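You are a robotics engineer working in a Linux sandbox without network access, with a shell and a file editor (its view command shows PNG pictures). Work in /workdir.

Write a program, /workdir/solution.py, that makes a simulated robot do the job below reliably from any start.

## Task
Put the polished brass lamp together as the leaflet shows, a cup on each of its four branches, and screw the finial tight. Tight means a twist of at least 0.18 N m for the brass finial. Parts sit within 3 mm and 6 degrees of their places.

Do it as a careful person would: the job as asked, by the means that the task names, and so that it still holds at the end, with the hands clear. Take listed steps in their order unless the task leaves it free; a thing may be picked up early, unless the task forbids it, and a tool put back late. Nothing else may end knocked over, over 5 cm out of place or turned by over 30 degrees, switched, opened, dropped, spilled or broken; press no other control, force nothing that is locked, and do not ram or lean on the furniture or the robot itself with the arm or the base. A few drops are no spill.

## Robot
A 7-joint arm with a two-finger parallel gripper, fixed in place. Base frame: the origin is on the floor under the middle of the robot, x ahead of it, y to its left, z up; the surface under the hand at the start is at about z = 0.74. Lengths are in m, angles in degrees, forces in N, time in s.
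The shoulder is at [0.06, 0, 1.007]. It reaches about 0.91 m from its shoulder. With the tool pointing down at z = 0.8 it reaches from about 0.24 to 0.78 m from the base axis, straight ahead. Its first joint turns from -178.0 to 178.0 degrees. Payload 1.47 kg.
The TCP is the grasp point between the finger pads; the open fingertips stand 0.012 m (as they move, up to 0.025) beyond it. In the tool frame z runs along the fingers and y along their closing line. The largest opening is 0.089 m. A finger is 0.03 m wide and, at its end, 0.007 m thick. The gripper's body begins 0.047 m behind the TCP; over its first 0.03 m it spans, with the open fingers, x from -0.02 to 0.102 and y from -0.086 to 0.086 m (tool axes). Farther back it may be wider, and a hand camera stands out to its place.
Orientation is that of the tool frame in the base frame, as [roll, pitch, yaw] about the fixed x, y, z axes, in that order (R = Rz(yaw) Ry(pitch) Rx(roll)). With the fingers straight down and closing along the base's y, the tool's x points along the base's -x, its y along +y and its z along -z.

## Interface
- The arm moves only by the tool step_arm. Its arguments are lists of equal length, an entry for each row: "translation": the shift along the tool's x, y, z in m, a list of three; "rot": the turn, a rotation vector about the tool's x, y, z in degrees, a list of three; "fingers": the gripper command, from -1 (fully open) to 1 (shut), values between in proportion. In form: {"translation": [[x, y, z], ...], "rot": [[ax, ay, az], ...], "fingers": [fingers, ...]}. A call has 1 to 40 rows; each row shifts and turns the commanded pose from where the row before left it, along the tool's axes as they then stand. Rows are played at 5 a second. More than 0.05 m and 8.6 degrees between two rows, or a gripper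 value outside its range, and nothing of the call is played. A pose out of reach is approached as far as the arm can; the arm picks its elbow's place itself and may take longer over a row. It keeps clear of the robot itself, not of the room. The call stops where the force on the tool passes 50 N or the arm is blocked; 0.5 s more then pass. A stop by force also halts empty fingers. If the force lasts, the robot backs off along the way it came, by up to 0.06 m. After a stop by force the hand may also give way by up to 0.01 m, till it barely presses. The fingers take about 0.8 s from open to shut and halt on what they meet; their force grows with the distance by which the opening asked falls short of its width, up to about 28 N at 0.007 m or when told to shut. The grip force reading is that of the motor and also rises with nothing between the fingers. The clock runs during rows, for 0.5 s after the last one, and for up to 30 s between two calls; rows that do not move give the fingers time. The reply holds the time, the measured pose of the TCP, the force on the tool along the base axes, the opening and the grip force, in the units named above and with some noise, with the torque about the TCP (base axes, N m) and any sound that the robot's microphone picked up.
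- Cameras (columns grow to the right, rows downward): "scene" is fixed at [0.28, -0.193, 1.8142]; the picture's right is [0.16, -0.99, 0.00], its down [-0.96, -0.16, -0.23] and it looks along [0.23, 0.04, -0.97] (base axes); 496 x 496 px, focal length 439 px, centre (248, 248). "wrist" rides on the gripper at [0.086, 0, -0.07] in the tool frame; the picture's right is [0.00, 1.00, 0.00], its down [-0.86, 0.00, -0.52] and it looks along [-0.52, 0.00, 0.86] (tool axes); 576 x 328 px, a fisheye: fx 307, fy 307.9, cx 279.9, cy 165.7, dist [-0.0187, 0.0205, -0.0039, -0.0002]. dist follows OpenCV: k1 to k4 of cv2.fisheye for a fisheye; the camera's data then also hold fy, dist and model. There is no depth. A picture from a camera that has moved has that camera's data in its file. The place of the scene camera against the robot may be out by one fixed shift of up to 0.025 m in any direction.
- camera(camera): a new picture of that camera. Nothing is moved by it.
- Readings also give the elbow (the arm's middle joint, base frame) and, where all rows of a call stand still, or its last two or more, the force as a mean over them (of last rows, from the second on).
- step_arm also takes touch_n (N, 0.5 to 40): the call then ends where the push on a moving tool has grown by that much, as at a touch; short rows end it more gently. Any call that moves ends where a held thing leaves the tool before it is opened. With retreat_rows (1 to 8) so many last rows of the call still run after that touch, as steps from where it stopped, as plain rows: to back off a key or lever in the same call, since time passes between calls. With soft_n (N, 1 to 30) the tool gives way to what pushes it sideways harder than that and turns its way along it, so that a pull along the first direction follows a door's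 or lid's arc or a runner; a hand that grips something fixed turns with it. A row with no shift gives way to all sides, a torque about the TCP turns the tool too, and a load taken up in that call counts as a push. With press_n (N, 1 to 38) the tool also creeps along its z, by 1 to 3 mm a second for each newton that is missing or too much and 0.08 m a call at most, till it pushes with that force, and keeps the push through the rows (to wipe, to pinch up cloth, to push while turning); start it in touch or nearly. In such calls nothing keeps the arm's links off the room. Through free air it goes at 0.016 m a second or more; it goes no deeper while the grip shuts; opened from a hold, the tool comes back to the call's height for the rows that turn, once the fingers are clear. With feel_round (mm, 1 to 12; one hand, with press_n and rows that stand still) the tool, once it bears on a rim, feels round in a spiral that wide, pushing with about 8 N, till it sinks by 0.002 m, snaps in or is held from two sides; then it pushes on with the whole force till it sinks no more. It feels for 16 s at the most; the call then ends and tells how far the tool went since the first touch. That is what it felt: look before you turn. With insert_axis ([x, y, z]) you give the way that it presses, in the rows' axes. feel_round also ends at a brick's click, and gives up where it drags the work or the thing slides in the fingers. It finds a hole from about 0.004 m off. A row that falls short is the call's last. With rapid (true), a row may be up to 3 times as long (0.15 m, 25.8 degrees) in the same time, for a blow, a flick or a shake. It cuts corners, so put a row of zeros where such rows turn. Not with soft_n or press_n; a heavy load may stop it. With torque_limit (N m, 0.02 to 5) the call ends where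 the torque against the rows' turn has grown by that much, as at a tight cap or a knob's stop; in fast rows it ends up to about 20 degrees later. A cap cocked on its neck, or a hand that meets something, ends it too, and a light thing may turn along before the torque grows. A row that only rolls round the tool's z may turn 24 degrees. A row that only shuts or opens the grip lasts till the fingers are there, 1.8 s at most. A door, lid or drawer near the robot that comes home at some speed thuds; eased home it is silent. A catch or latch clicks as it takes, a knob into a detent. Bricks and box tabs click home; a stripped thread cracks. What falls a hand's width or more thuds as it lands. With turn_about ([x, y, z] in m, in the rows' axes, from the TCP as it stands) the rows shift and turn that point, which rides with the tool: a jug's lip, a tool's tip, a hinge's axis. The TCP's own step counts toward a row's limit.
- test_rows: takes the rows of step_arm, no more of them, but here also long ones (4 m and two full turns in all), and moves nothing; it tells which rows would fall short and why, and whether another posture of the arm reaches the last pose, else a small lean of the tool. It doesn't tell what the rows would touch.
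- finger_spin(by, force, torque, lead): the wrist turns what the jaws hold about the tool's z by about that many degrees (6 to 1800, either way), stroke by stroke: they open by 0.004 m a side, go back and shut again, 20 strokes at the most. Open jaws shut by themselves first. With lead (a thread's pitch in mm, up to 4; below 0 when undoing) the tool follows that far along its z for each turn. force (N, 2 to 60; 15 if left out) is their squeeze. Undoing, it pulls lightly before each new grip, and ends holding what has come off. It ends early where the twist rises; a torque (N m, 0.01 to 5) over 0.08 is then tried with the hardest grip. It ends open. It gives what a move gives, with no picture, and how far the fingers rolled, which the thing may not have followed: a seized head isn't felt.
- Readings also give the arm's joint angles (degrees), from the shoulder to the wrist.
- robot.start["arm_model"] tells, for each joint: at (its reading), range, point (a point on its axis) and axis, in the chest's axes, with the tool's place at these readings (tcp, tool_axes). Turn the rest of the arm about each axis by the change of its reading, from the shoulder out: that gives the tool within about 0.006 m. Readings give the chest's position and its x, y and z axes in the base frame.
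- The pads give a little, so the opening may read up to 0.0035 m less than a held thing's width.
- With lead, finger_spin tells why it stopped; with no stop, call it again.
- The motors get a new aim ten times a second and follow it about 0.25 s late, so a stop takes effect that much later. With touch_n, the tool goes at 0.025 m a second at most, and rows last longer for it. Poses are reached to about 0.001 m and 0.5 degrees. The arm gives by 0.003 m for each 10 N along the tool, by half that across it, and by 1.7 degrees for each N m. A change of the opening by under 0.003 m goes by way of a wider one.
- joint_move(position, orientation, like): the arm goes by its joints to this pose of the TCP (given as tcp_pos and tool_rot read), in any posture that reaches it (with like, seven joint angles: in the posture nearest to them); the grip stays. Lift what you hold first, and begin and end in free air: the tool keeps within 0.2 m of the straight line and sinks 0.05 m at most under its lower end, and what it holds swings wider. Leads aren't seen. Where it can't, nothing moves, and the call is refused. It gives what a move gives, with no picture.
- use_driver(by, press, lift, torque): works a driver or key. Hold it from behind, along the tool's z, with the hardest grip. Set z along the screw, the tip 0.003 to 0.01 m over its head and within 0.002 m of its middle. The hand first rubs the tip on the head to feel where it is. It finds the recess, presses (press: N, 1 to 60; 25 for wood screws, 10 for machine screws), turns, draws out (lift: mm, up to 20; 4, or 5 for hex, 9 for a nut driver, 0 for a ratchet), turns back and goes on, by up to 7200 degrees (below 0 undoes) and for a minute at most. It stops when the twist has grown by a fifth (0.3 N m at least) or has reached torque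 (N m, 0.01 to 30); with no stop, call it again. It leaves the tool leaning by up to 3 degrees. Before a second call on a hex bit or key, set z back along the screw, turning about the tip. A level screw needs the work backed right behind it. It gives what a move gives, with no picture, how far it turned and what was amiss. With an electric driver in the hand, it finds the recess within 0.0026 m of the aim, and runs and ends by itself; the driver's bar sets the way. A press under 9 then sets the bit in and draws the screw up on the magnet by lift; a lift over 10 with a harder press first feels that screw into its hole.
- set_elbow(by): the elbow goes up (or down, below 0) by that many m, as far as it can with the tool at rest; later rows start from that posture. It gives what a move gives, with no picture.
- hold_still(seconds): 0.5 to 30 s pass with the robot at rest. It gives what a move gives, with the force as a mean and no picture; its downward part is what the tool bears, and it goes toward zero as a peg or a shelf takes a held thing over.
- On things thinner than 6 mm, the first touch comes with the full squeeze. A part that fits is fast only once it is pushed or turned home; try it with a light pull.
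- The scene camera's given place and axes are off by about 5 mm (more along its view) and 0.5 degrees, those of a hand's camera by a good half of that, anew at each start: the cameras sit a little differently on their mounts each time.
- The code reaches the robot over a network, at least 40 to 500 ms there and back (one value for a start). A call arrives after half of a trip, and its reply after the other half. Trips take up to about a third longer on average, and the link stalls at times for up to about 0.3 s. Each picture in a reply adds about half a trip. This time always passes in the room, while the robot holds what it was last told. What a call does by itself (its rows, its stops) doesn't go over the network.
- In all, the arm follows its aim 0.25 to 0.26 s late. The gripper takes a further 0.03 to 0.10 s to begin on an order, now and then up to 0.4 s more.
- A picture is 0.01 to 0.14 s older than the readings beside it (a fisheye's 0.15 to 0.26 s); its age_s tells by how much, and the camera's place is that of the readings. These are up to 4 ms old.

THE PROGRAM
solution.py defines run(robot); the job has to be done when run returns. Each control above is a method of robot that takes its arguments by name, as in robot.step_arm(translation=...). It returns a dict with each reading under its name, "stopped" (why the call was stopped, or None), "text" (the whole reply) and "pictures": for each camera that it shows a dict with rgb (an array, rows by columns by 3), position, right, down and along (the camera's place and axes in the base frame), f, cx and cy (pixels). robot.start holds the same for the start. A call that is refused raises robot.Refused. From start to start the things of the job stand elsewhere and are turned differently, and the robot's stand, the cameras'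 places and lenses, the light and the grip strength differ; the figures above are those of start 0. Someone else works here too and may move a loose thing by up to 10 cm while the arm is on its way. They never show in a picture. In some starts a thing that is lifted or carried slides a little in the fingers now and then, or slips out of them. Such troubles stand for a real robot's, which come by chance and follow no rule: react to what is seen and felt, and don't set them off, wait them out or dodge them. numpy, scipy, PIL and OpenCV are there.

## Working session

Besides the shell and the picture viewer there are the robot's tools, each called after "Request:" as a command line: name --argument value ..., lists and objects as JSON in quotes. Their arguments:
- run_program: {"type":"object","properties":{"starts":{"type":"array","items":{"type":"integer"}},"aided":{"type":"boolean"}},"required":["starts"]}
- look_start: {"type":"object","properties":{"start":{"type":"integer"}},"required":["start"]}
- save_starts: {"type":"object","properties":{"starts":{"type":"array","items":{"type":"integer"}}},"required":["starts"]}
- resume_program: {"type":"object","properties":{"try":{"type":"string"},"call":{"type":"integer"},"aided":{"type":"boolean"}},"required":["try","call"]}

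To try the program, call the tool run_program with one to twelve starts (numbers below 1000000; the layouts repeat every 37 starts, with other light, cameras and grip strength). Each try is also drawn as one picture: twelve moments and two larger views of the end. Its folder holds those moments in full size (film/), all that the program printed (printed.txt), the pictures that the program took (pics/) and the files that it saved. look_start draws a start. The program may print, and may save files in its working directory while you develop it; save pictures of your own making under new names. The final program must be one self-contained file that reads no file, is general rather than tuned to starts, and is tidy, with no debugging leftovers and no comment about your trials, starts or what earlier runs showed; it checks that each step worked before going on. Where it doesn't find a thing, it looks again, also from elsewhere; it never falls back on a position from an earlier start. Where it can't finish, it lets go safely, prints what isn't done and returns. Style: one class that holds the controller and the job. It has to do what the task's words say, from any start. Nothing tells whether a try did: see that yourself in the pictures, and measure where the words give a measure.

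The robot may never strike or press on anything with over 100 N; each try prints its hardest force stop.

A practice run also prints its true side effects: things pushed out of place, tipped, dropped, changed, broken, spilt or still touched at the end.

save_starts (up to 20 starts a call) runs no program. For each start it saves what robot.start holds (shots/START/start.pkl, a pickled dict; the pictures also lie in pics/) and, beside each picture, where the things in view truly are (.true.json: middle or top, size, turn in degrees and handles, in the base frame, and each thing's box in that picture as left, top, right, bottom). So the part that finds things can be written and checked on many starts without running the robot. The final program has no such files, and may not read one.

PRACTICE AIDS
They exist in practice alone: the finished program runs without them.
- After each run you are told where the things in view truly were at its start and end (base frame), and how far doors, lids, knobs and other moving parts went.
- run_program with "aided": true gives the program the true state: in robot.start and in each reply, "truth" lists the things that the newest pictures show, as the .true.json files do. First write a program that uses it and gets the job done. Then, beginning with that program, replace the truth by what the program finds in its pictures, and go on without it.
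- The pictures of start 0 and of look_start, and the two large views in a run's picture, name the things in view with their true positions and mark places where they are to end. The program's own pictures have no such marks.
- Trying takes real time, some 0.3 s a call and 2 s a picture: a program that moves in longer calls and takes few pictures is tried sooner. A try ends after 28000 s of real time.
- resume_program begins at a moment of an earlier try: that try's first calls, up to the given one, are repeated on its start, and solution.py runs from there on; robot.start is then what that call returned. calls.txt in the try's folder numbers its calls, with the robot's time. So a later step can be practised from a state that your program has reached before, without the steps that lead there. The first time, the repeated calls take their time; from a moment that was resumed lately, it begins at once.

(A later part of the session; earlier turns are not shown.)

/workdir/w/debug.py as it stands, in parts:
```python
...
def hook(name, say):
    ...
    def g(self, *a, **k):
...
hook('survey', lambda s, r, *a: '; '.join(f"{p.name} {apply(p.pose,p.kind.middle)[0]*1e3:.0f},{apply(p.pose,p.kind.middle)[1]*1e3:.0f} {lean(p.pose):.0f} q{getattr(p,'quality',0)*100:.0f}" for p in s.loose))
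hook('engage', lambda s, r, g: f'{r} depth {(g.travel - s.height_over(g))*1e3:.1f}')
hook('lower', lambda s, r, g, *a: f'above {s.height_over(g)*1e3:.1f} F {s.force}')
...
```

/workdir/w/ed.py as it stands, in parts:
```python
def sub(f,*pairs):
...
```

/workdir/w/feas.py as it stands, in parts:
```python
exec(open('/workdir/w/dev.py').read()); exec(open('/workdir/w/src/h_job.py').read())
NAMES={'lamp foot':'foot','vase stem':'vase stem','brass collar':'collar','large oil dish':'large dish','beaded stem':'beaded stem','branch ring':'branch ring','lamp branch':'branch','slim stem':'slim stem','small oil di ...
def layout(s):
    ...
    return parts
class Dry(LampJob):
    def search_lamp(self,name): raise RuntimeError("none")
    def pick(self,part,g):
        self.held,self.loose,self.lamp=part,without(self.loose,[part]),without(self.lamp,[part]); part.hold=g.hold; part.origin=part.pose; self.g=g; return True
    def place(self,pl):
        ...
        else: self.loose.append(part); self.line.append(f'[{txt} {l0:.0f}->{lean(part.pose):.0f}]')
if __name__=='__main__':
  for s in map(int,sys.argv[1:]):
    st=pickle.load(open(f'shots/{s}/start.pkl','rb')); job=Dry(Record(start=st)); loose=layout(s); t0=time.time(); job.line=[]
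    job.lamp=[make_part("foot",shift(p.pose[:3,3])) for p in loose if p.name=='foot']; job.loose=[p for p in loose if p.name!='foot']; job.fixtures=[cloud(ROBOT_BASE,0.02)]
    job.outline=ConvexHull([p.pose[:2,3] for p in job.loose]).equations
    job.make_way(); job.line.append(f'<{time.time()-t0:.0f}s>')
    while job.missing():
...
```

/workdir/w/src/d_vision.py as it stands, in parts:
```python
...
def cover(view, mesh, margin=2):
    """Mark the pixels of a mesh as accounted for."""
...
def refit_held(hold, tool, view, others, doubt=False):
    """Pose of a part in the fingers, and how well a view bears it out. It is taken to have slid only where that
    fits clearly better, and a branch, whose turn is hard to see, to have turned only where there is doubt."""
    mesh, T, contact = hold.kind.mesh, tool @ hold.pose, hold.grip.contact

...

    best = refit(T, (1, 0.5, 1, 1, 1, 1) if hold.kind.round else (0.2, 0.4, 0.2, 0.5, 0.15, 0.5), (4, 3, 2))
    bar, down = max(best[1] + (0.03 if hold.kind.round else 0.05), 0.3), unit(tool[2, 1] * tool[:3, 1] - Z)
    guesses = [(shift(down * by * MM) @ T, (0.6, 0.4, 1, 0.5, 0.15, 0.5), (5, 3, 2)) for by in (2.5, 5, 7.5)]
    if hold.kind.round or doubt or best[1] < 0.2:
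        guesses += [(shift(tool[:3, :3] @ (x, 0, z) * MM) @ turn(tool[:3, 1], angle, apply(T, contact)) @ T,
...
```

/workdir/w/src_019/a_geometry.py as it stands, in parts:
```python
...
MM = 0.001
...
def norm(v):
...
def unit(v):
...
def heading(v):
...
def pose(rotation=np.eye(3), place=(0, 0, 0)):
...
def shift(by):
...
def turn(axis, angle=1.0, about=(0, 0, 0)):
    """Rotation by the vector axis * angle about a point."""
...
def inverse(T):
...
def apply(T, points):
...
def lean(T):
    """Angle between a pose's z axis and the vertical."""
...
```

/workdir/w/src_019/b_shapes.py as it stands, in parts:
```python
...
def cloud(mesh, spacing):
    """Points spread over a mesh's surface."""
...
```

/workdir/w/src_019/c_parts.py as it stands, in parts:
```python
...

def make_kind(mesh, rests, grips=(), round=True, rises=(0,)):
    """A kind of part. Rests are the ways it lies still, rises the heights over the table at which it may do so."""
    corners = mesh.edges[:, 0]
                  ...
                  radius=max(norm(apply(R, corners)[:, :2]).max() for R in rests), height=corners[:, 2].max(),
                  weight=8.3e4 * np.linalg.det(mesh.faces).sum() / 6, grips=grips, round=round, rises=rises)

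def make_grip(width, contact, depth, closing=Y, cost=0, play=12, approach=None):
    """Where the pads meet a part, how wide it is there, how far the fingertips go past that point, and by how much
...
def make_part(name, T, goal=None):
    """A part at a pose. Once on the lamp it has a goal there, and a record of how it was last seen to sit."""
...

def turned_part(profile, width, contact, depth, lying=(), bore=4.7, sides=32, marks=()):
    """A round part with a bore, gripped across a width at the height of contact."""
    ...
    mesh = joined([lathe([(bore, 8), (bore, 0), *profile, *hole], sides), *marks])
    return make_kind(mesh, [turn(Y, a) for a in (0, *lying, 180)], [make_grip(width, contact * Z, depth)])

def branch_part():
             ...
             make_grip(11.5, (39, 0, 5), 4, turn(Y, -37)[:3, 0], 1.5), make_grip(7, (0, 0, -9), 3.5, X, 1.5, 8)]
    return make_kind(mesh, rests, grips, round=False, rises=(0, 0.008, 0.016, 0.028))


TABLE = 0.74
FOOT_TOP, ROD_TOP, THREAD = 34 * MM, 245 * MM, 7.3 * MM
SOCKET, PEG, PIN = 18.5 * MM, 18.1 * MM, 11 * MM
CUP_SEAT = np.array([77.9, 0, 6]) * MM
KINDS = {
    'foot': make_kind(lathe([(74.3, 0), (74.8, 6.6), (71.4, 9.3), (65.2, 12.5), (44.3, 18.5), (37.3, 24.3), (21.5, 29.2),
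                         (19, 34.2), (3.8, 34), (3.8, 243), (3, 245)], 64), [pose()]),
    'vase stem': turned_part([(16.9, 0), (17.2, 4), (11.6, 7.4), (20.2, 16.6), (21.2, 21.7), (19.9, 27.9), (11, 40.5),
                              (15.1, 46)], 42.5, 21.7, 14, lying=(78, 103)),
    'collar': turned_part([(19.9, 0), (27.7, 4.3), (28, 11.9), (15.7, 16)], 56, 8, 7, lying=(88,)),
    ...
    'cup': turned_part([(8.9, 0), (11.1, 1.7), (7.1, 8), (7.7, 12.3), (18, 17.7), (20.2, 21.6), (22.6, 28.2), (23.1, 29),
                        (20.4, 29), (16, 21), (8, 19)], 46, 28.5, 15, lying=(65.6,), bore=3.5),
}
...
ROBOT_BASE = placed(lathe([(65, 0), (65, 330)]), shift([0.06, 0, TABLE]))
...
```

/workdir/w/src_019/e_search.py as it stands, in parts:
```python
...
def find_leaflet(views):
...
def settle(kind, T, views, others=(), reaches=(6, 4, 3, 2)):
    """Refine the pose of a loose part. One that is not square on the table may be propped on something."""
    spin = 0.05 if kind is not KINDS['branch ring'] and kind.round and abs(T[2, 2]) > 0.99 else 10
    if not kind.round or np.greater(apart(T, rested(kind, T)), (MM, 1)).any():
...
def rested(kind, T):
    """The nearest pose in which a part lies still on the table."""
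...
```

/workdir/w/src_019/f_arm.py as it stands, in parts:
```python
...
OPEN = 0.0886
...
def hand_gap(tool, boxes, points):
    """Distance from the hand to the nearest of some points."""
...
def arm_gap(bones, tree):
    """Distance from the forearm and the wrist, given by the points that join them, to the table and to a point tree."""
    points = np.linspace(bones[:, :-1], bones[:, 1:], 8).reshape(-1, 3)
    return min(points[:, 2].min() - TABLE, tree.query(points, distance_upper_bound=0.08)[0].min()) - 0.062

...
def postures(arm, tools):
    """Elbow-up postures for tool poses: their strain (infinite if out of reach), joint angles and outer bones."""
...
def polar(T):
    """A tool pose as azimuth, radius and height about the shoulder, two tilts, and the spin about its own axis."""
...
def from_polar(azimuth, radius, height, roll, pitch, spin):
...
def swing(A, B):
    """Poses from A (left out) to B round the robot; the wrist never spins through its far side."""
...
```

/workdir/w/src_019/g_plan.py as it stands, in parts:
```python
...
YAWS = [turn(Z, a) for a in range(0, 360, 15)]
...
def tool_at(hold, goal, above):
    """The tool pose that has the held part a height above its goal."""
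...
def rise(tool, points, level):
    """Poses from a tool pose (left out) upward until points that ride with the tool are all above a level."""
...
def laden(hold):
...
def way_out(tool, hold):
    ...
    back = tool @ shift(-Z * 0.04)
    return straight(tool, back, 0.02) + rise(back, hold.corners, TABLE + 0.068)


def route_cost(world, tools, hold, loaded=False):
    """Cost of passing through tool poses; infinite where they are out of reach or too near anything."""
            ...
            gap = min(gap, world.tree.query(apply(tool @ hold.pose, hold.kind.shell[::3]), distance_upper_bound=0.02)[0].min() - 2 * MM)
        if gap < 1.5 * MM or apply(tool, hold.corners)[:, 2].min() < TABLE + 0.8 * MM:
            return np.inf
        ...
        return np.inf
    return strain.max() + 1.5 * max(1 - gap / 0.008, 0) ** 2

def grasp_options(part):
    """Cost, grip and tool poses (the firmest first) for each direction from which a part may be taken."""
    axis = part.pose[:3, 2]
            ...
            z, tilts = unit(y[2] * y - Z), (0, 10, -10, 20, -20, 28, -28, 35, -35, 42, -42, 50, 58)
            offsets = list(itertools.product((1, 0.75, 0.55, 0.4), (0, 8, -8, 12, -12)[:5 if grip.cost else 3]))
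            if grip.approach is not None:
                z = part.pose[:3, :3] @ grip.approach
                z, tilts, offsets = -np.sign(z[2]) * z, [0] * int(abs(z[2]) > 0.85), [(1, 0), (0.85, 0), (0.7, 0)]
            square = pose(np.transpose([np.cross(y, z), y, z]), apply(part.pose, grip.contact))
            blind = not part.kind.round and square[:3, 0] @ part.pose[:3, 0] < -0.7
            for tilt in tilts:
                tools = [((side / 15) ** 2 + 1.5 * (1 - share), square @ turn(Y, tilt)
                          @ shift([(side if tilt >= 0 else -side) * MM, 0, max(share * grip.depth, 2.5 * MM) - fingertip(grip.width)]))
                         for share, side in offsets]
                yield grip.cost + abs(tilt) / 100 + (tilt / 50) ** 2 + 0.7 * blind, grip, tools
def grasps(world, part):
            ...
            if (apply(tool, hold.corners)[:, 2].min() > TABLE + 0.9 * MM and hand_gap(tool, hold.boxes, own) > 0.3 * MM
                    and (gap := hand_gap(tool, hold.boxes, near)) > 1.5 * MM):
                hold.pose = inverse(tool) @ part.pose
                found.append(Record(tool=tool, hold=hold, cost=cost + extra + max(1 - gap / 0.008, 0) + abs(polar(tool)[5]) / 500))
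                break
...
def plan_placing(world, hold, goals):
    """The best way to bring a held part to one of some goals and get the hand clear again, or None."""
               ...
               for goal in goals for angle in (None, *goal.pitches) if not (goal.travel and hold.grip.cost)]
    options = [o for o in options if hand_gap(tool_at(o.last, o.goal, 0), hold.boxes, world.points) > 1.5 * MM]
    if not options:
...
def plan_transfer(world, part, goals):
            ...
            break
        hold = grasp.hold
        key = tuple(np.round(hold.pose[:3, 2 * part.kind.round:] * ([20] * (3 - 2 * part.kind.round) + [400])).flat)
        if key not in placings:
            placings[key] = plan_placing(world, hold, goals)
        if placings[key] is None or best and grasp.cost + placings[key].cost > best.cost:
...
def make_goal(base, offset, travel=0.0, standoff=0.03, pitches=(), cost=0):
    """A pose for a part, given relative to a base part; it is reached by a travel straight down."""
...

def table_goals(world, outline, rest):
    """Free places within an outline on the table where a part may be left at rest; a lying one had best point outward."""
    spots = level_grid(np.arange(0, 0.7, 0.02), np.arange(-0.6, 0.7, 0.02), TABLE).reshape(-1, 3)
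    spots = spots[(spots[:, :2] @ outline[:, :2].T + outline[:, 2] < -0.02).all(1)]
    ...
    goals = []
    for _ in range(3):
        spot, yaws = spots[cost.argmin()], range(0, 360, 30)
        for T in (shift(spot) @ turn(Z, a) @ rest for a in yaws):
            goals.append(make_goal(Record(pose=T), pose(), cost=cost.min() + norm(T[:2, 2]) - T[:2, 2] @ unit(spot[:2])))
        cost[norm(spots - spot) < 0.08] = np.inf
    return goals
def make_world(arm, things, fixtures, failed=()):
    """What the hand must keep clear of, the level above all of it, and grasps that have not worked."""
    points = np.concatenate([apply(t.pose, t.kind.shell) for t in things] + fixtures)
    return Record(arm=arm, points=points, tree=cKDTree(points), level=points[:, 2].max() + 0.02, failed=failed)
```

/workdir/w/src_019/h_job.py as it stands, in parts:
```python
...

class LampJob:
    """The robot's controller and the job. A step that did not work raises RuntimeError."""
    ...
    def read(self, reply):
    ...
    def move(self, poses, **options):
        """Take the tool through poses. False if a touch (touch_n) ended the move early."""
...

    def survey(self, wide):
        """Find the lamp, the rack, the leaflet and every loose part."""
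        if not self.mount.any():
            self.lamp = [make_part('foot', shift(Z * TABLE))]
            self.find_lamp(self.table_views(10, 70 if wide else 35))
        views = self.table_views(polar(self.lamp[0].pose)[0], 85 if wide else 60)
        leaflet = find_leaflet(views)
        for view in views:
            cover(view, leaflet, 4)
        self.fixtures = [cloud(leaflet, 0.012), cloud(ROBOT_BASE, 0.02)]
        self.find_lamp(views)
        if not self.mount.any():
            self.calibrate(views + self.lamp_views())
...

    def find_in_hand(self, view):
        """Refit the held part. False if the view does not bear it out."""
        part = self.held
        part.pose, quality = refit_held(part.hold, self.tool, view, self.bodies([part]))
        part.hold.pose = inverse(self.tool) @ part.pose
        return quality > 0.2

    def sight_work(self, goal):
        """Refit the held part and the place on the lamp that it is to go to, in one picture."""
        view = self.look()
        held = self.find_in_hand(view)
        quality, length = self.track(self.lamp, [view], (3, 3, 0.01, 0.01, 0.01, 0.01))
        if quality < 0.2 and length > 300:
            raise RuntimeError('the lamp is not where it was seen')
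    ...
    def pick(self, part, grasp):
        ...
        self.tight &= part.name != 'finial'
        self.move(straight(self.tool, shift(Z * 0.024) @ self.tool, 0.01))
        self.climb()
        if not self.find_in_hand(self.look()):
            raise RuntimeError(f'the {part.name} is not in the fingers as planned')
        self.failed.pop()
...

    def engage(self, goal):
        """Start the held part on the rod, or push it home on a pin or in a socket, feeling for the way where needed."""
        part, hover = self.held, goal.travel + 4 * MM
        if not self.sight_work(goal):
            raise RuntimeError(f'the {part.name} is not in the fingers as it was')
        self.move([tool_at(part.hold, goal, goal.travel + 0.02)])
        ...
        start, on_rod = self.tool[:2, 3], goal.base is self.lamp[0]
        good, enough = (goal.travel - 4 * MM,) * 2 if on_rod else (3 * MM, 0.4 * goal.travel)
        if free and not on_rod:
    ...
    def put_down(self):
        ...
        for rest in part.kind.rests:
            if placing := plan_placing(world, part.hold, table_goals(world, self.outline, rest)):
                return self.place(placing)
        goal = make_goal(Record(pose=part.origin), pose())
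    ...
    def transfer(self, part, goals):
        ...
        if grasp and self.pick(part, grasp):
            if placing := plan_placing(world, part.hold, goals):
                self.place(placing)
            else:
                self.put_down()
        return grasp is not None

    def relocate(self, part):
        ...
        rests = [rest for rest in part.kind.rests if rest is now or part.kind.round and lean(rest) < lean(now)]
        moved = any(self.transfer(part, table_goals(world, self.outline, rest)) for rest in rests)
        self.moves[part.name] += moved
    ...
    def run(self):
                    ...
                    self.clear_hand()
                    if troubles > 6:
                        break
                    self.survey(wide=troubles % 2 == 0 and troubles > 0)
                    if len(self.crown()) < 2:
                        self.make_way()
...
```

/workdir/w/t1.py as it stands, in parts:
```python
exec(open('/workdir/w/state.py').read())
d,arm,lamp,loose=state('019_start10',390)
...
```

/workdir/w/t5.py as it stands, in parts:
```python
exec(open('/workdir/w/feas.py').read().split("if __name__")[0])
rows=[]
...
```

```bash
cd /workdir; cat > /tmp/e2.py <<'EOF'
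exec(open('/workdir/w/ed.py').read())
sub('d_vision.py',
('''and a branch, whose turn is hard to see, to have turned only where there is doubt."""''','''and a flat one, whose turn is hard to see edge-on, to have turned only in doubt."""'''),
('''(0.6, 0.4, 1, 0.5, 0.15, 0.5), (5, 3, 2)) for by in (2.5, 5, 7.5)]
    if hold.kind.round or doubt or best[1] < 0.2:''','''(0.2, 0.4, 1, 0.5, 0.15, 0.5), (5, 3, 2)) for by in (2.5, 5, 7.5)]
    if hold.grip.width > 0.01 or doubt or best[1] < 0.15:'''),
('(0.03 if hold.kind.round else 0.05)','(0.03 if hold.kind.round else 0.07)'))
sub('c_parts.py',
('''def make_kind(mesh, rests, grips=(), round=True, rises=(0,)):
    """A kind of part. Rests are the ways it lies still, rises the heights over the table at which it may do so."""''',
'''def make_kind(mesh, rests, grips=(), round=True, plain=True, rises=(0,)):
    """A kind of part. Rests are the ways it lies still, rises the heights over the table at which it may do so.
    A plain one is the same at any turn about its axis."""'''),
('''weight=8.3e4 * np.linalg.det(mesh.faces).sum() / 6, grips=grips, round=round, rises=rises)''',
'''weight=8.3e4 * np.linalg.det(mesh.faces).sum() / 6, grips=grips, round=round, plain=plain, rises=rises)'''),
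('sides=32, marks=()):','sides=32, marks=(), grips=()):'),
('''[make_grip(width, contact * Z, depth)])''','''[make_grip(width, contact * Z, depth), *grips],
                     plain=not marks)'''),
('round=False, rises','round=False, plain=False, rises'),
('''46, 28.5, 15, lying=(65.6,), bore=3.5),''','''46, 28.5, 15, lying=(65.6,), bore=3.5,
                       grips=[make_grip(22.2, 1.7 * Z, 7, cost=1.5)]),'''),
('''TABLE = 0.74
''','''TABLE = 0.74
LOW_THINGS = TABLE + 0.068
'''))
sub('e_search.py',
("0.05 if kind is not KINDS['branch ring'] and kind.round and abs","0.05 if kind.plain and abs"))
sub('f_arm.py',('distance_upper_bound=0.08','distance_upper_bound=0.105'))
sub('g_plan.py',
('TABLE + 0.068','LOW_THINGS'),
('''def route_cost(''','''def low_route(world, tool, hold, toward):
    """Poses that carry a load toward a place just over the low things, as far as there is room to rise again."""
    load = laden(hold)
    lift, tall = rise(tool, load, LOW_THINGS + 0.015), cKDTree(world.points[world.points[:, 2] > LOW_THINGS, :2])

    def roomy(T):
        tools = [T] + rise(T, load, world.level)
        strain, _, bones = postures(world.arm, tools)
        gap = tall.query(np.r_[apply(T, load), apply(tools[-1], load)][:, :2], distance_upper_bound=0.05)[0].min()
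        return strain.max() < 1 and min(gap, arm_gap(bones, world.tree)) > 0.04

    end = from_polar(*polar(toward)[:2], *polar(lift[-1])[2:])
    return lift + list(itertools.takewhile(roomy, swing(lift[-1], end)))


def route_cost('''),
('''if gap < 1.5 * MM or apply(tool, hold.corners)[:, 2].min() < TABLE + 0.8 * MM:''','''if gap < world.room or apply(tool, hold.corners)[:, 2].min() < TABLE + world.room / 2:'''),
('''strain.max() + 1.5 * max(1 - gap / 0.008, 0) ** 2''','''strain.max() + 1.5 * max(1 - gap / 0.008, 0) ** 2 + 2 * max(1 - gap / 0.003, 0)'''),
('''(the firmest first) for each direction from which a part may be taken."""''','''(the firmest first) for each direction from which a part may be taken, deep or shallow."""'''),
('''            offsets = list(itertools.product((1, 0.75, 0.55, 0.4), (0, 8, -8, 12, -12)[:5 if grip.cost else 3]))
''','''            depths, sides = [(1, 0.75), (0.55, 0.4)], (0, 8, -8, 12, -12)[:5 if grip.cost else 3]
'''),
('''z, tilts, offsets = -np.sign(z[2]) * z, [0] * int(abs(z[2]) > 0.85), [(1, 0), (0.85, 0), (0.7, 0)]''',
'''z, tilts, depths, sides = -np.sign(z[2]) * z, [0] * int(abs(z[2]) > 0.85), [(1, 0.85, 0.7)], [0]'''),
('''            for tilt in tilts:
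''','''            for tilt, shares in itertools.product(tilts, depths):
'''),
('for share, side in offsets]','for share in shares for side in sides]'),
('''hand_gap(tool, hold.boxes, near)) > 1.5 * MM):
                hold.pose = inverse(tool) @ part.pose
''','''hand_gap(tool, hold.boxes, near)) > world.room):
                hold.pose = inverse(tool) @ part.pose
                if part.kind.plain:
                    hold.pose = hold.pose @ turn(Z, heading(hold.pose[1]) - 90)
'''),
('hold.boxes, world.points) > 1.5 * MM]','hold.boxes, world.points) > world.room]'),
('''    """What the hand must keep clear of, the level above all of it, and grasps that have not worked."""''',
'''    """What the hand must keep clear of and by how much, the level above all of it, and grasps that have not worked."""'''),
('''tree=cKDTree(points), level=points[:, 2].max() + 0.02, failed=failed)''','''tree=cKDTree(points), room=1.5 * MM, level=points[:, 2].max() + 0.02, failed=failed)'''),
('''def table_goals(world, outline, rest):
    """Free places within an outline on the table where a part may be left at rest; a lying one had best point outward."""
''','''def table_goals(world, outline, kind, rest):
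    """Free places within an outline on the table where a part may be left to come to a rest.
    A lying one had best point outward; a round one may lie either side up, or be left to tip back."""
    ways = [(rest, 0)]
    if kind.plain and 10 < lean(rest) < 170:
        ways += [(shift(Z * 4 * MM) @ turn(Y, 14) @ rest, 1)] * bool(lean(rest) < 70)
        ways += [(T @ turn(Z, 180), extra) for T, extra in ways]
'''),
('''        spot, yaws = spots[cost.argmin()], range(0, 360, 30)
        for T in (shift(spot) @ turn(Z, a) @ rest for a in yaws):
            goals.append(make_goal(Record(pose=T), pose(), cost=cost.min() + norm(T[:2, 2]) - T[:2, 2] @ unit(spot[:2])))
''','''        spot = spots[cost.argmin()]
        for yaw, (way, extra) in itertools.product(YAWS[::2], ways):
            T = shift(spot) @ yaw @ way
            goals.append(make_goal(Record(pose=T), pose(), cost=cost.min() + extra + norm(T[:2, 2]) - T[:2, 2] @ unit(spot[:2])))
'''),
('''    options = [o for o in options if hand_gap(tool_at(o.last, o.goal, 0), hold.boxes, world.points) > world.room]
''','''    options = [o for o in options if has_room(world, tool_at(o.last, o.goal, 0), hold)]
'''),
('''def route_cost(''','''def has_room(world, tool, hold):
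    return apply(tool, hold.corners)[:, 2].min() > TABLE + world.room / 2 and hand_gap(tool, hold.boxes, world.points) > world.room


def route_cost('''),
('''        if gap < world.room or apply(tool, hold.corners)[:, 2].min() < TABLE + world.room / 2:''','''        if gap < world.room or apply(tool, hold.corners)[:, 2].min() < TABLE + world.room / 2:'''),
)
sub('h_job.py',
('''    def survey(self, wide):
        """Find the lamp, the rack, the leaflet and every loose part."""
        if not self.mount.any():
            self.lamp = [make_part('foot', shift(Z * TABLE))]
            self.find_lamp(self.table_views(10, 70 if wide else 35))
        views = self.table_views(polar(self.lamp[0].pose)[0], 85 if wide else 60)
        leaflet = find_leaflet(views)
        for view in views:
            cover(view, leaflet, 4)
        self.fixtures = [cloud(leaflet, 0.012), cloud(ROBOT_BASE, 0.02)]
        self.find_lamp(views)
''','''    def survey(self, span):
        """Find the lamp, the rack, the leaflet and every loose part, within an angle to either side of the lamp."""
        if not self.mount.any():
            self.lamp = [make_part('foot', shift(Z * TABLE))]
            self.find_lamp(self.table_views(10, span - 25))
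        views = self.table_views(polar(self.lamp[0].pose)[0], span)
        leaflet = find_leaflet(views)
        for view in views:
            cover(view, leaflet, 4)
        self.fixtures = [cloud(leaflet, 0.012), cloud(ROBOT_BASE, 0.02)]
        self.find_lamp(views)
'''),
('''    def find_in_hand(self, view):''','''    def find_in_hand(self, view, doubt=False):'''),
('''self.bodies([part]))
        part.hold.pose = inverse(self.tool) @ part.pose
        return quality > 0.2''','''self.bodies([part]), doubt)
        part.hold.pose = inverse(self.tool) @ part.pose
        return quality > 0.15'''),
('''    def sight_work(self, goal):''','''    def sight_work(self, goal, doubt=False):'''),
('''held = self.find_in_hand(view)''','''held = self.find_in_hand(view, doubt)'''),
('''if quality < 0.2 and length > 300:''','''if quality < 0.1 and length > 300:'''),
('''        hold = grasp.hold
        self.fingers = float(1 - 2 * hold.grip.opened / OPEN)
''','''        hold = grasp.hold
        part.pose = grasp.tool @ hold.pose
        self.fingers = float(1 - 2 * hold.grip.opened / OPEN)
'''),
('''@ self.tool, 0.01))
        self.climb()
        if not self.find_in_hand''','''@ self.tool, 0.01))
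        self.move(low_route(self.world(), self.tool, hold, grasp.placing.way_in[0]))
        self.climb()
        if not self.find_in_hand'''),
('''    def engage(self, goal):''','''    def engage(self, goal, doubt):'''),
('''        if not self.sight_work(goal):
            raise''','''        if not self.sight_work(goal, doubt):
            raise'''),
('(3 * MM, 0.4 * goal.travel)','(3 * MM, goal.travel - 7 * MM)'),
('''        for _ in range(3):
            if self.engage(goal):''','''        for doubt in (False, False, True):
            if self.engage(goal, doubt):'''),
('''table_goals(world, self.outline, rest)):
                return self.place''','''table_goals(world, self.outline, part.kind, rest)):
                return self.place'''),
('''self.transfer(part, table_goals(world, self.outline, rest))''','''self.transfer(part, table_goals(world, self.outline, part.kind, rest))'''),
('''            if placing := plan_placing(world, part.hold, goals):
                self.place(placing)
            else:
                self.put_down()
''','''            world.room = 0.3 * MM
            if not (placing := plan_placing(world, part.hold, goals)):
                raise RuntimeError(f'the {part.name} cannot be set down as it is held')
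            self.place(placing)
'''),
('''                    if troubles > 6:
                        break
                    self.survey(wide=troubles % 2 == 0 and troubles > 0)
''','''                    if troubles >= len(SPANS):
                        break
                    self.survey(SPANS[troubles])
'''),
('''class LampJob:''','''SPANS = (60, 60, 85, 72, 95, 66)


class LampJob:'''),
)
s=open('/workdir/w/debug.py').read()
s=s.replace("'\\n' + '.\\n' * 30","'\\n' + ' ' * 3200 + '.'").replace("hook('engage', lambda s, r, g:","hook('engage', lambda s, r, g, *a:")
open('/workdir/w/debug.py','w').write(s)
EOF
python /tmp/e2.py && w/build.sh && tail -2 w/debug.py
cat > w/t2.py <<'EOF'
exec(open('/workdir/w/state.py').read()); exec(open('/workdir/w/feas.py').read().split('\n',1)[1].split("if __name__")[0].replace('class Dry(LampJob)',open('/workdir/w/src/h_job.py').read()+'\nclass Dry(LampJob)'))
run,n=sys.argv[1],int(sys.argv[2]); s=int(run.split('start')[1])
for ln,yaw in ((0,0),(180,0),(65.6,0),(65.6,170)):
    d,arm,lamp,loose=state(run,n)
    job=Dry(Record(start=pickle.load(open(f'shots/{s}/start.pkl','rb')))); job.line=[]; job.lamp=lamp; job.fixtures=[cloud(ROBOT_BASE,0.02)]
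    job.outline=ConvexHull([p.pose[:2,3] for p in layout(s)]).equations
    cup=loose[0]; cup.pose=rested(cup.kind,shift(cup.pose[:3,3])@turn(Z,yaw)@turn(Y,ln)); job.loose=loose; t0=time.time()
    try:
        while job.missing(): job.mount_part(job.missing()[0])
    except RuntimeError as e: job.line.append(str(e))
    print(ln,yaw,f'{time.time()-t0:.0f}s',*job.line,flush=True)
EOF
OMP_NUM_THREADS=1 python w/t2.py 019_start10 390 & OMP_NUM_THREADS=1 python w/sv.py 019_start3 6 12 | cut -c1-130; wait
```

```text
1680 solution.py
        pickle.dump(dict(log=LOG, mount=job.mount, grey=job.grey), open('log.pkl', 'wb'))
        print('time', job.t, 'cpu', round(time.process_time()), '\n' + ' ' * 3200 + '.')
0 0 5s cup r0.46 g46 t28 d8 c2.1;
180 0 9s [cup r0.46 g22 t42 d4 c6.2 180->80] cup r0.49 g46 t10 d15 c1.5;
65.6 0 2s cup r0.46 g46 t0 d15 c1.5;
65.6 170 2s cup r0.46 g46 t0 d15 c1.6;
[434. 263. 753.] large dish q0.63 e789 c3258 ln0
[374. -12. 750.] small dish q0.67 e548 c1051 ln0 | branch ring q0.25 e22 c757 ln180
[592. 297. 750.] branch ring q0.54 e342 c640 ln0 | collar q0.47 e138 c625 ln0
[486. 443. 748.] collar q0.71 e263 c576 ln0 | branch ring q0.33 e129 c518 ln0 | cup q0.24 e14 c426 ln180
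[ 398. -122.  748.] branch q0.52 e316 c345 ln91
[ 330. -143.  755.] cup q0.51 e186 c362 ln0 | beaded stem q0.25 e23 c309 ln0 | finial q0.24 e13 c297 ln0
[ 372. -268.  755.] cup q0.64 e257 c400 ln0 | vase stem q0.39 e115 c381 ln0 | finial q0.27 e29 c308 ln180 | beaded stem q0.28 e45 
[653.  15. 755.] cup q0.58 e213 c404 ln0 | vase stem q0.34 e75 c356 ln0 | beaded stem q0.30 e49 c307 ln0 | finial q0.34 e45 c292 l
[ 421. -343.  755.] cup q0.69 e289 c397 ln0 | vase stem q0.46 e153 c368 ln0 | beaded stem q0.28 e45 c280 ln0
[322. 101. 763.] vase stem q0.60 e221 c438 ln0 | cup q0.20 e2 c371 ln0
[398. 467. 759.] finial q0.34 e40 c191 ln0 | beaded stem q0.60 e193 c189 ln0 | slim stem q0.37 e52 c176 ln0
[ 576. -334.  764.] branch q0.50 e254 c200 ln4
[ 652. -287.  764.] branch q0.45 e211 c198 ln4
[556. 125. 770.] finial q0.58 e112 c147 ln0 | beaded stem q0.34 e78 c140 ln0
[ 541. -205.  782.] branch q0.53 e305 c171 ln1
[619. 143. 755.] slim stem q0.72 e181 c152 ln0
22.83884906768799
```

```bash
cd /workdir; python - <<'EOF'
s=open('w/feas.py').read()
s=s.replace("part.origin=part.pose; self.g=g; return True","part.pose=g.tool@g.hold.pose; part.origin=part.pose; self.g=g\n        t0=time.time(); r=low_route(self.world(),shift(Z*0.024)@g.tool,g.hold,g.placing.way_in[0])\n        if os.environ.get('V'): print(part.name,g.tool[:3,3].round(2),r[-1][:3,3].round(2),self.lamp[0].pose[:2,3].round(2),f'{time.time()-t0:.1f}s')\n        return True")
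open('w/feas.py','w').write(s)
EOF
export OMP_NUM_THREADS=1; (V=1 python w/feas.py 1 > /tmp/a.txt & python w/feas.py 10 > /tmp/b.txt; wait); cat /tmp/a.txt /tmp/b.txt
```

```text
small dish [ 0.31 -0.09  0.77] [ 0.38 -0.28  0.86] [ 0.46 -0.05] 0.1s
vase stem [0.56 0.1  0.77] [0.54 0.06 0.85] [ 0.46 -0.05] 0.0s
collar [0.36 0.31 0.76] [0.46 0.11 0.85] [ 0.46 -0.05] 0.1s
large dish [0.39 0.17 0.78] [0.43 0.1  0.86] [ 0.46 -0.05] 0.1s
beaded stem [0.44 0.3  0.78] [0.48 0.15 0.86] [ 0.46 -0.05] 0.1s
branch ring [0.68 0.23 0.76] [0.6  0.07 0.85] [ 0.46 -0.05] 0.1s
branch [ 0.52 -0.33  0.77] [ 0.56 -0.22  0.85] [ 0.46 -0.05] 0.1s
branch [0.41 0.27 0.76] [0.48 0.14 0.85] [ 0.46 -0.05] 0.1s
branch [ 0.63 -0.3   0.79] [ 0.63 -0.3   0.87] [ 0.46 -0.05] 0.0s
branch [ 0.61 -0.05  0.79] [ 0.61 -0.05  0.87] [ 0.46 -0.05] 0.0s
branch [ 0.37 -0.18  0.79] [ 0.37 -0.18  0.87] [ 0.46 -0.05] 0.0s
slim stem [0.26 0.33 0.79] [0.41 0.18 0.87] [ 0.46 -0.05] 0.1s
small dish [ 0.38 -0.28  0.77] [ 0.41 -0.23  0.86] [ 0.46 -0.05] 0.1s
cup [ 0.63 -0.39  0.78] [ 0.61 -0.16  0.86] [ 0.46 -0.05] 0.1s
cup [ 0.35 -0.38  0.78] [ 0.46 -0.25  0.86] [ 0.46 -0.05] 0.1s
cup [ 0.27 -0.3   0.78] [ 0.33 -0.23  0.86] [ 0.46 -0.05] 0.1s
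cup [ 0.29 -0.22  0.78] [ 0.29 -0.22  0.86] [ 0.46 -0.05] 0.0s
1 70s [small dish r0.32 g26 t0 d7 c1.3 0->0] <25s> [branch r0.57 g21 t0 d7 c1.5 100->91] branch r0.51 g71 t4 d5 c1.6;
10 100s [branch r0.70 g71 t4 d5 c1.6 91->91] <20s> branch ring r0.78 g57 t20 d6 c2.5; [branch r0.85 g21 t20 d7 c3.1 91->91] branch r0.55 g71 t4 d5 c1.9; branch r0.53 g71 t4 d5 c4.0 blind; branch r0.49 g7 t0 d11 c1.2 blind; cup r0.53 g46 t28 d15 c1.8;
```

Request:
run_program --starts '[37,41,43,44,45,46,47,48,49,51,54,60]' --aided true

```text
start 37: the program ran to its end; ended at 1436 s after 623 calls; force stops 0; side effects: none; picture: runs/020_start37/film.png
truly, at the start (base frame, m): lamp foot middle [0.565, -0.113, 0.862], turned 6.0 degrees; vase stem middle [0.372, -0.004, 0.763], turned 115.0 degrees; brass collar middle [0.53, 0.318, 0.748], turned 135.0 degrees; large oil dish middle [0.482, 0.152, 0.753], turned 179.0 degrees; beaded stem middle [0.627, 0.103, 0.759], turned 6.0 degrees; branch ring middle [0.578, 0.019, 0.75], turned 3.0 degrees; slim stem middle [0.339, 0.248, 0.755], turned 84.0 degrees; small oil dish middle [0.405, -0.126, 0.75], turned -136.0 degrees; lamp branch middle [0.483, -0.358, 0.775], turned 75.0 degrees; oil cup middle [0.48, -0.495, 0.754], turned 174.0 degrees; lamp branch middle [0.329, -0.374, 0.763], turned 24.0 degrees; oil cup middle [0.3, -0.218, 0.754], turned -91.0 degrees; lamp branch middle [0.557, -0.52, 0.763], turned -95.0 degrees; oil cup middle [0.383, -0.25, 0.754], turned 68.0 degrees; lamp branch middle [0.661, -0.416, 0.763], turned -173.0 degrees; oil cup middle [0.369, -0.492, 0.754], turned 74.0 degrees
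truly, at the end (base frame, m): lamp foot middle [0.564, -0.113, 0.862], turned 6.0 degrees; large oil dish middle [0.564, -0.113, 0.849], turned -127.0 degrees; branch ring middle [0.564, -0.112, 0.91], turned 29.0 degrees; small oil dish middle [0.565, -0.112, 0.96], turned -83.0 degrees; lamp branch middle [0.593, -0.166, 0.926], turned -61.0 degrees; oil cup middle [0.478, -0.16, 0.936], turned -156.0 degrees; lamp branch middle [0.534, -0.059, 0.926], turned 119.0 degrees; oil cup middle [0.65, -0.064, 0.936], turned -46.0 degrees; lamp branch middle [0.51, -0.143, 0.926], turned -151.0 degrees; oil cup middle [0.612, -0.198, 0.936], turned 96.0 degrees; lamp branch middle [0.617, -0.083, 0.926], turned 29.0 degrees; oil cup middle [0.515, -0.026, 0.936], turned 119.0 degrees; brass finial middle [0.564, -0.113, 1.0], turned -173.0 degrees; leaflet middle [0.825, -0.065, 0.873], turned -84.0 degrees; branch stand middle [0.574, -0.317, 0.756], turned -103.0 degrees
                                                                                                                                                                                                                                                                                                                                                                                                                                                                                                                                                                                                                                                                                                                                                                                                                                                                                                                                                                                                                                                                                                                                                                                                                                                                                                                                                                                                                                                                    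                                                                                                                                                                                                                                                                                                                                                                                                                                                                                                                                                                                                                                                                                                                                                                                                                                                                                                                                                                                                                                                                                                                              .

start 41: the program ran to its end; ended at 1864 s after 793 calls; force stops 0; side effects: none; picture: runs/020_start41/film.png
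truly, at the start (base frame, m): lamp foot middle [0.582, 0.259, 0.862], turned 134.0 degrees; vase stem middle [0.425, 0.198, 0.763], turned -102.0 degrees; brass collar middle [0.234, 0.496, 0.748], turned -45.0 degrees; large oil dish middle [0.394, 0.352, 0.753], turned 31.0 degrees; beaded stem middle [0.174, 0.424, 0.759], turned -129.0 degrees; branch ring middle [0.255, 0.293, 0.75], turned -91.0 degrees; slim stem middle [0.466, 0.496, 0.755], turned -99.0 degrees; small oil dish middle [0.5, 0.141, 0.75], turned 32.0 degrees; lamp branch middle [0.41, 0.109, 0.763], turned 122.0 degrees; oil cup middle [0.75, -0.04, 0.754], turned -70.0 degrees; lamp branch middle [0.635, -0.109, 0.763], turned -169.0 degrees; oil cup middle [0.543, 0.042, 0.754], turned -163.0 degrees; lamp branch middle [0.812, 0.167, 0.763], turned -66.0 degrees; oil cup middle [0.831, 0.043, 0.754], turned -39.0 degrees; lamp branch middle [0.754, 0.072, 0.773], turned -139.0 degrees; oil cup middle [0.585, -0.042, 0.754], turned -114.0 degrees
truly, at the end (base frame, m): lamp foot middle [0.582, 0.258, 0.862], turned 134.0 degrees; large oil dish middle [0.583, 0.258, 0.849], turned 97.0 degrees; branch ring middle [0.582, 0.258, 0.91], turned -6.0 degrees; small oil dish middle [0.583, 0.259, 0.96], turned 52.0 degrees; lamp branch middle [0.644, 0.251, 0.926], turned -6.0 degrees; oil cup middle [0.68, 0.247, 0.936], turned 59.0 degrees; lamp branch middle [0.589, 0.319, 0.926], turned 84.0 degrees; oil cup middle [0.572, 0.16, 0.936], turned -125.0 degrees; lamp branch middle [0.521, 0.265, 0.926], turned 174.0 degrees; oil cup middle [0.593, 0.356, 0.936], turned -75.0 degrees; lamp branch middle [0.576, 0.197, 0.926], turned -96.0 degrees; oil cup middle [0.484, 0.268, 0.936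], turned -75.0 degrees; brass finial middle [0.582, 0.258, 1.0], turned 177.0 degrees; leaflet middle [0.701, 0.511, 0.873], turned -38.0 degrees; branch stand middle [0.711, 0.116, 0.756], turned -59.0 degrees
                                                                                                                                                                                                                                                                                                                                                                                                                                                                                                                                                                                                                                                                                                                                                                                                                                                                                                                                                                                                                                                                                                                                                                                                                                                                                                                                                                                                                                                                                                                                                                                                                                                                                                                                                                                                                                                                                                                                                                                                                                                                                                                                                                                                                                                                            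                                                                                                                                                                                                                                                                                                                      .

start 43: the program ran to its end; ended at 1673 s after 693 calls; force stops 0; side effects: none; picture: runs/020_start43/film.png
truly, at the start (base frame, m): lamp foot middle [0.51, -0.044, 0.862], turned 82.0 degrees; vase stem middle [0.382, -0.262, 0.763], turned 145.0 degrees; brass collar middle [0.614, 0.386, 0.748], turned -85.0 degrees; large oil dish middle [0.42, 0.253, 0.753], turned 12.0 degrees; beaded stem middle [0.594, 0.082, 0.759], turned 27.0 degrees; branch ring middle [0.682, 0.217, 0.75], turned 19.0 degrees; slim stem middle [0.65, 0.057, 0.755], turned 154.0 degrees; small oil dish middle [0.352, 0.046, 0.75], turned 71.0 degrees; lamp branch middle [0.315, -0.247, 0.763], turned -95.0 degrees; oil cup middle [0.605, -0.426, 0.754], turned -92.0 degrees; lamp branch middle [0.677, -0.179, 0.763], turned 81.0 degrees; oil cup middle [0.401, -0.424, 0.754], turned -29.0 degrees; lamp branch middle [0.655, -0.044, 0.763], turned -89.0 degrees; oil cup middle [0.385, -0.189, 0.754], turned -92.0 degrees; lamp branch middle [0.621, -0.327, 0.748], turned 133.0 degrees; oil cup middle [0.327, -0.118, 0.754], turned 130.0 degrees
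truly, at the end (base frame, m): lamp foot middle [0.51, -0.043, 0.862], turned 82.0 degrees; vase stem middle [0.51, -0.044, 0.797], turned -97.0 degrees; large oil dish middle [0.509, -0.043, 0.849], turned -83.0 degrees; beaded stem middle [0.51, -0.043, 0.881], turned -39.0 degrees; branch ring middle [0.51, -0.044, 0.91], turned -58.0 degrees; slim stem middle [0.51, -0.043, 0.935], turned 174.0 degrees; small oil dish middle [0.509, -0.044, 0.96], turned 67.0 degrees; lamp branch middle [0.458, -0.076, 0.926], turned -148.0 degrees; oil cup middle [0.426, -0.096, 0.936], turned -59.0 degrees; lamp branch middle [0.478, 0.009, 0.926], turned 122.0 degrees; oil cup middle [0.594, 0.009, 0.936], turned 17.0 degrees; lamp branch middle [0.562, -0.011, 0.926], turned 32.0 degrees; oil cup middle [0.562, -0.127, 0.936], turned -119.0 degrees; lamp branch middle [0.543, -0.096, 0.926], turned -58.0 degrees; oil cup middle [0.458, 0.04, 0.936], turned 151.0 degrees; brass finial middle [0.51, -0.043, 1.0], turned 146.0 degrees
                                                                                                                                                                                                                                                                                                                                                                                                                                                                                                                                                                                                                                                                                                                                                                                                                                                                                                                                                                                                                                                                                                                                                                                                                                                                                                                                                                                                             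                                                                                                                                                                                                                                                                                                                                                                                                                                                                                                                                                                                                                                                                                                                                                                                                                                                                                                                                                                                                                                                                                                                                                                                     .

start 44: the program ran to its end; ended at 2171 s after 1018 calls; force stops 0; side effects: none; picture: runs/020_start44/film.png
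truly, at the start (base frame, m): lamp foot middle [0.497, 0.297, 0.862], turned 133.0 degrees; vase stem middle [0.37, 0.364, 0.763], turned 67.0 degrees; brass collar middle [0.152, 0.495, 0.748], turned -76.0 degrees; large oil dish middle [0.198, 0.339, 0.753], turned -18.0 degrees; beaded stem middle [0.252, 0.466, 0.759], turned 118.0 degrees; branch ring middle [0.395, 0.549, 0.75], turned 65.0 degrees; slim stem middle [0.478, 0.541, 0.755], turned 141.0 degrees; small oil dish middle [0.381, 0.185, 0.75], turned 4.0 degrees; lamp branch middle [0.633, 0.121, 0.773], turned -136.0 degrees; oil cup middle [0.721, 0.065, 0.754], turned -1.0 degrees; lamp branch middle [0.784, 0.237, 0.748], turned 155.0 degrees; oil cup middle [0.499, 0.075, 0.754], turned -102.0 degrees; lamp branch middle [0.833, 0.022, 0.763], turned -30.0 degrees; oil cup middle [0.643, -0.015, 0.754], turned -60.0 degrees; lamp branch middle [0.667, 0.296, 0.763], turned -141.0 degrees; oil cup middle [0.544, -0.035, 0.754], turned -22.0 degrees
truly, at the end (base frame, m): lamp foot middle [0.497, 0.297, 0.862], turned 132.0 degrees; large oil dish middle [0.497, 0.296, 0.849], turned 52.0 degrees; branch ring middle [0.496, 0.296, 0.91], turned 159.0 degrees; small oil dish middle [0.498, 0.297, 0.96], turned -71.0 degrees; lamp branch middle [0.553, 0.274, 0.926], turned -21.0 degrees; oil cup middle [0.588, 0.262, 0.936], turned 97.0 degrees; lamp branch middle [0.518, 0.354, 0.926], turned 69.0 degrees; oil cup middle [0.461, 0.204, 0.936], turned 135.0 degrees; lamp branch middle [0.439, 0.319, 0.926], turned 159.0 degrees; oil cup middle [0.531, 0.388, 0.936], turned -21.0 degrees; lamp branch middle [0.474, 0.239, 0.926], turned -111.0 degrees; oil cup middle [0.405, 0.332, 0.936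], turned -164.0 degrees; brass finial middle [0.497, 0.297, 1.0], turned -89.0 degrees; branch stand middle [0.665, 0.17, 0.756], turned -45.0 degrees; leaflet middle [0.785, 0.469, 0.873], turned -48.0 degrees
                                                                                                                                                                                                                                                                                                                                                                                                                                                                                                                                                                                                                                                                                                                                                                                                                                                                                                                                                                                                                                                                                                                                                                                                                                                                                                                                                                                                                                                                                                                                                                                                                                                                                                                                                                                                                                                                                                                                                                                                                                                                                                                                                                                                                                                                            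                                                                                                                                                                                                                                                                                                                      .

start 45: the program ran to its end; ended at 1548 s after 716 calls; force stops 0; side effects: none; picture: runs/020_start45/film.png
truly, at the start (base frame, m): lamp foot middle [0.61, 0.016, 0.862], turned 180.0 degrees; vase stem middle [0.573, 0.228, 0.763], turned -10.0 degrees; brass collar middle [0.355, 0.346, 0.748], turned -170.0 degrees; large oil dish middle [0.437, 0.206, 0.753], turned 18.0 degrees; beaded stem middle [0.43, 0.509, 0.759], turned 163.0 degrees; branch ring middle [0.451, 0.408, 0.75], turned -178.0 degrees; slim stem middle [0.68, 0.303, 0.755], turned 8.0 degrees; small oil dish middle [0.456, 0.051, 0.75], turned -67.0 degrees; lamp branch middle [0.606, -0.307, 0.763], turned 177.0 degrees; oil cup middle [0.319, -0.184, 0.754], turned 81.0 degrees; lamp branch middle [0.285, -0.051, 0.763], turned -88.0 degrees; oil cup middle [0.516, -0.415, 0.754], turned 145.0 degrees; lamp branch middle [0.682, -0.181, 0.763], turned 84.0 degrees; oil cup middle [0.419, -0.331, 0.754], turned -39.0 degrees; lamp branch middle [0.596, 0.124, 0.763], turned -3.0 degrees; oil cup middle [0.691, -0.405, 0.754], turned 78.0 degrees
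truly, at the end (base frame, m): lamp foot middle [0.61, 0.015, 0.862], turned 180.0 degrees; large oil dish middle [0.61, 0.015, 0.849], turned 68.0 degrees; branch ring middle [0.61, 0.015, 0.91], turned -136.0 degrees; small oil dish middle [0.611, 0.016, 0.96], turned -38.0 degrees; lamp branch middle [0.566, -0.028, 0.926], turned -136.0 degrees; oil cup middle [0.68, 0.084, 0.936], turned 125.0 degrees; lamp branch middle [0.567, 0.058, 0.926], turned 134.0 degrees; oil cup middle [0.539, -0.054, 0.936], turned -167.0 degrees; lamp branch middle [0.653, 0.058, 0.926], turned 44.0 degrees; oil cup middle [0.678, -0.056, 0.936], turned 7.0 degrees; lamp branch middle [0.653, -0.029, 0.926], turned -46.0 degrees; oil cup middle [0.54, 0.085, 0.936], turned 106.0 degrees; brass finial middle [0.61, 0.015, 1.0], turned 75.0 degrees; leaflet middle [0.825, 0.108, 0.873], turned -91.0 degrees; branch stand middle [0.54, -0.2, 0.756], turned -90.0 degrees
                                                                                                                                                                                                                                                                                                                                                                                                                                                                                                                                                                                                                                                                                                                                                                                                                                                                                                                                                                                                                                                                                                                                                                                                                                                                                                                                                                                                                                                                                      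                                                                                                                                                                                                                                                                                                                                                                                                                                                                                                                                                                                                                                                                                                                                                                                                                                                                                                                                                                                                                                                                                                            .

start 46: the program ran to its end; ended at 1445 s after 621 calls; force stops 0; side effects: none; picture: runs/020_start46/film.png
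truly, at the start (base frame, m): lamp foot middle [0.462, -0.024, 0.862], turned 3.0 degrees; vase stem middle [0.33, 0.159, 0.763], turned -73.0 degrees; brass collar middle [0.57, 0.285, 0.748], turned 152.0 degrees; large oil dish middle [0.35, 0.317, 0.753], turned -69.0 degrees; beaded stem middle [0.621, 0.063, 0.759], turned -116.0 degrees; branch ring middle [0.515, 0.158, 0.75], turned -30.0 degrees; slim stem middle [0.651, -0.184, 0.755], turned -4.0 degrees; small oil dish middle [0.284, -0.215, 0.75], turned 159.0 degrees; lamp branch middle [0.312, -0.046, 0.763], turned 60.0 degrees; oil cup middle [0.688, -0.365, 0.754], turned 71.0 degrees; lamp branch middle [0.481, -0.313, 0.776], turned 80.0 degrees; oil cup middle [0.33, -0.499, 0.754], turned 28.0 degrees; lamp branch middle [0.607, -0.062, 0.763], turned 58.0 degrees; oil cup middle [0.312, -0.416, 0.754], turned 175.0 degrees; lamp branch middle [0.504, -0.419, 0.763], turned 100.0 degrees; oil cup middle [0.405, -0.441, 0.754], turned -96.0 degrees
truly, at the end (base frame, m): lamp foot middle [0.462, -0.024, 0.862], turned 3.0 degrees; vase stem middle [0.462, -0.024, 0.797], turned -157.0 degrees; large oil dish middle [0.461, -0.024, 0.849], turned -67.0 degrees; beaded stem middle [0.462, -0.024, 0.881], turned -83.0 degrees; branch ring middle [0.461, -0.024, 0.91], turned -45.0 degrees; slim stem middle [0.461, -0.024, 0.935], turned 22.0 degrees; small oil dish middle [0.462, -0.023, 0.96], turned -157.0 degrees; lamp branch middle [0.417, -0.067, 0.926], turned -135.0 degrees; oil cup middle [0.53, -0.094, 0.936], turned 89.0 degrees; lamp branch middle [0.504, 0.02, 0.926], turned 45.0 degrees; oil cup middle [0.391, 0.046, 0.936], turned 88.0 degrees; lamp branch middle [0.417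, 0.019, 0.926], turned 135.0 degrees; oil cup middle [0.391, -0.093, 0.936], turned -126.0 degrees; lamp branch middle [0.504, -0.067, 0.926], turned -45.0 degrees; oil cup middle [0.529, 0.046, 0.936], turned -50.0 degrees; brass finial middle [0.462, -0.024, 1.0], turned -111.0 degrees
                                                                                                                                                                                                                                                                                                                                                                                                                                                                                                                                                                                                                                                                                                                                                                                                                                                                                                                                                                                                                                                                                                                                                                                                                                                                                                                                                                                                                                                                                                                                                                                                                                                                                                                                                                                                                                                                                                                                                                                                                                                                                                                                                                                              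                                                                                                                                                                                                                                                                                                                                                                                                    .

start 47: the program ran to its end; ended at 1866 s after 801 calls; force stops 0; side effects: none; picture: runs/020_start47/film.png
truly, at the start (base frame, m): lamp foot middle [0.472, 0.515, 0.862], turned 40.0 degrees; vase stem middle [0.092, 0.596, 0.763], turned 23.0 degrees; brass collar middle [0.15, 0.646, 0.748], turned -133.0 degrees; large oil dish middle [0.268, 0.572, 0.753], turned 121.0 degrees; beaded stem middle [0.125, 0.508, 0.759], turned -22.0 degrees; branch ring middle [0.332, 0.703, 0.75], turned -91.0 degrees; slim stem middle [0.218, 0.382, 0.755], turned -179.0 degrees; small oil dish middle [0.324, 0.43, 0.75], turned -44.0 degrees; lamp branch middle [0.403, 0.189, 0.763], turned -152.0 degrees; oil cup middle [0.68, 0.216, 0.754], turned -76.0 degrees; lamp branch middle [0.526, 0.397, 0.748], turned -154.0 degrees; oil cup middle [0.46, 0.264, 0.754], turned 122.0 degrees; lamp branch middle [0.787, 0.217, 0.763], turned 21.0 degrees; oil cup middle [0.719, 0.111, 0.754], turned 138.0 degrees; lamp branch middle [0.751, 0.34, 0.748], turned -112.0 degrees; oil cup middle [0.622, 0.064, 0.754], turned 98.0 degrees
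truly, at the end (base frame, m): lamp foot middle [0.472, 0.515, 0.862], turned 40.0 degrees; large oil dish middle [0.473, 0.515, 0.849], turned -133.0 degrees; branch ring middle [0.471, 0.516, 0.91], turned -93.0 degrees; small oil dish middle [0.471, 0.516, 0.96], turned 128.0 degrees; lamp branch middle [0.468, 0.454, 0.926], turned -93.0 degrees; oil cup middle [0.466, 0.417, 0.936], turned -49.0 degrees; lamp branch middle [0.475, 0.577, 0.926], turned 87.0 degrees; oil cup middle [0.373, 0.521, 0.936], turned 133.0 degrees; lamp branch middle [0.41, 0.519, 0.926], turned 177.0 degrees; oil cup middle [0.477, 0.614, 0.936], turned -166.0 degrees; lamp branch middle [0.532, 0.513, 0.926], turned -3.0 degrees; oil cup middle [0.569, 0.51, 0.936], turned 97.0 degrees; brass finial middle [0.472, 0.515, 1.0], turned -56.0 degrees; branch stand middle [0.602, 0.324, 0.756], turned -50.0 degrees; leaflet middle [0.724, 0.599, 0.873], turned -46.0 degrees
                                                                                                                                                                                                                                                                                                                                                                                                                                                                                                                                                                                                                                                                                                                                                                                                                                                                                                                                                                                                                                                                                                                                                                                                                                                                                                                                                                                                                                                                                    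                                                                                                                                                                                                                                                                                                                                                                                                                                                                                                                                                                                                                                                                                                                                                                                                                                                                                                                                                                                                                                                                                                              .

start 48: the program ran to its end; ended at 2091 s after 969 calls; force stops 0; side effects: none; picture: runs/020_start48/film.png
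truly, at the start (base frame, m): lamp foot middle [0.389, -0.158, 0.862], turned -177.0 degrees; vase stem middle [0.342, -0.284, 0.763], turned -130.0 degrees; brass collar middle [0.397, 0.256, 0.748], turned 58.0 degrees; large oil dish middle [0.369, 0.076, 0.753], turned 94.0 degrees; beaded stem middle [0.587, -0.172, 0.759], turned -84.0 degrees; branch ring middle [0.626, 0.198, 0.75], turned 82.0 degrees; slim stem middle [0.532, -0.054, 0.755], turned -159.0 degrees; small oil dish middle [0.58, 0.026, 0.75], turned 94.0 degrees; lamp branch middle [0.621, -0.54, 0.763], turned -5.0 degrees; oil cup middle [0.395, -0.42, 0.754], turned -2.0 degrees; lamp branch middle [0.655, -0.219, 0.763], turned 117.0 degrees; oil cup middle [0.317, -0.47, 0.754], turned 1.0 degrees; lamp branch middle [0.645, -0.39, 0.77], turned -174.0 degrees; oil cup middle [0.499, -0.605, 0.754], turned -121.0 degrees; lamp branch middle [0.5, -0.368, 0.779], turned -49.0 degrees; oil cup middle [0.73, -0.443, 0.754], turned -86.0 degrees
truly, at the end (base frame, m): lamp foot middle [0.389, -0.158, 0.862], turned -177.0 degrees; large oil dish middle [0.389, -0.157, 0.849], turned 8.0 degrees; small oil dish middle [0.39, -0.158, 0.96], turned 38.0 degrees; lamp branch middle [0.37, -0.1, 0.926], turned 109.0 degrees; oil cup middle [0.482, -0.126, 0.936], turned 34.0 degrees; lamp branch middle [0.332, -0.178, 0.926], turned -161.0 degrees; oil cup middle [0.422, -0.251, 0.936], turned 20.0 degrees; lamp branch middle [0.448, -0.138, 0.926], turned 19.0 degrees; oil cup middle [0.296, -0.19, 0.936], turned -140.0 degrees; lamp branch middle [0.41, -0.216, 0.926], turned -71.0 degrees; oil cup middle [0.358, -0.064, 0.936], turned -99.0 degrees; brass finial middle [0.389, -0.158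, 1.0], turned 98.0 degrees; branch stand middle [0.569, -0.347, 0.756], turned -88.0 degrees
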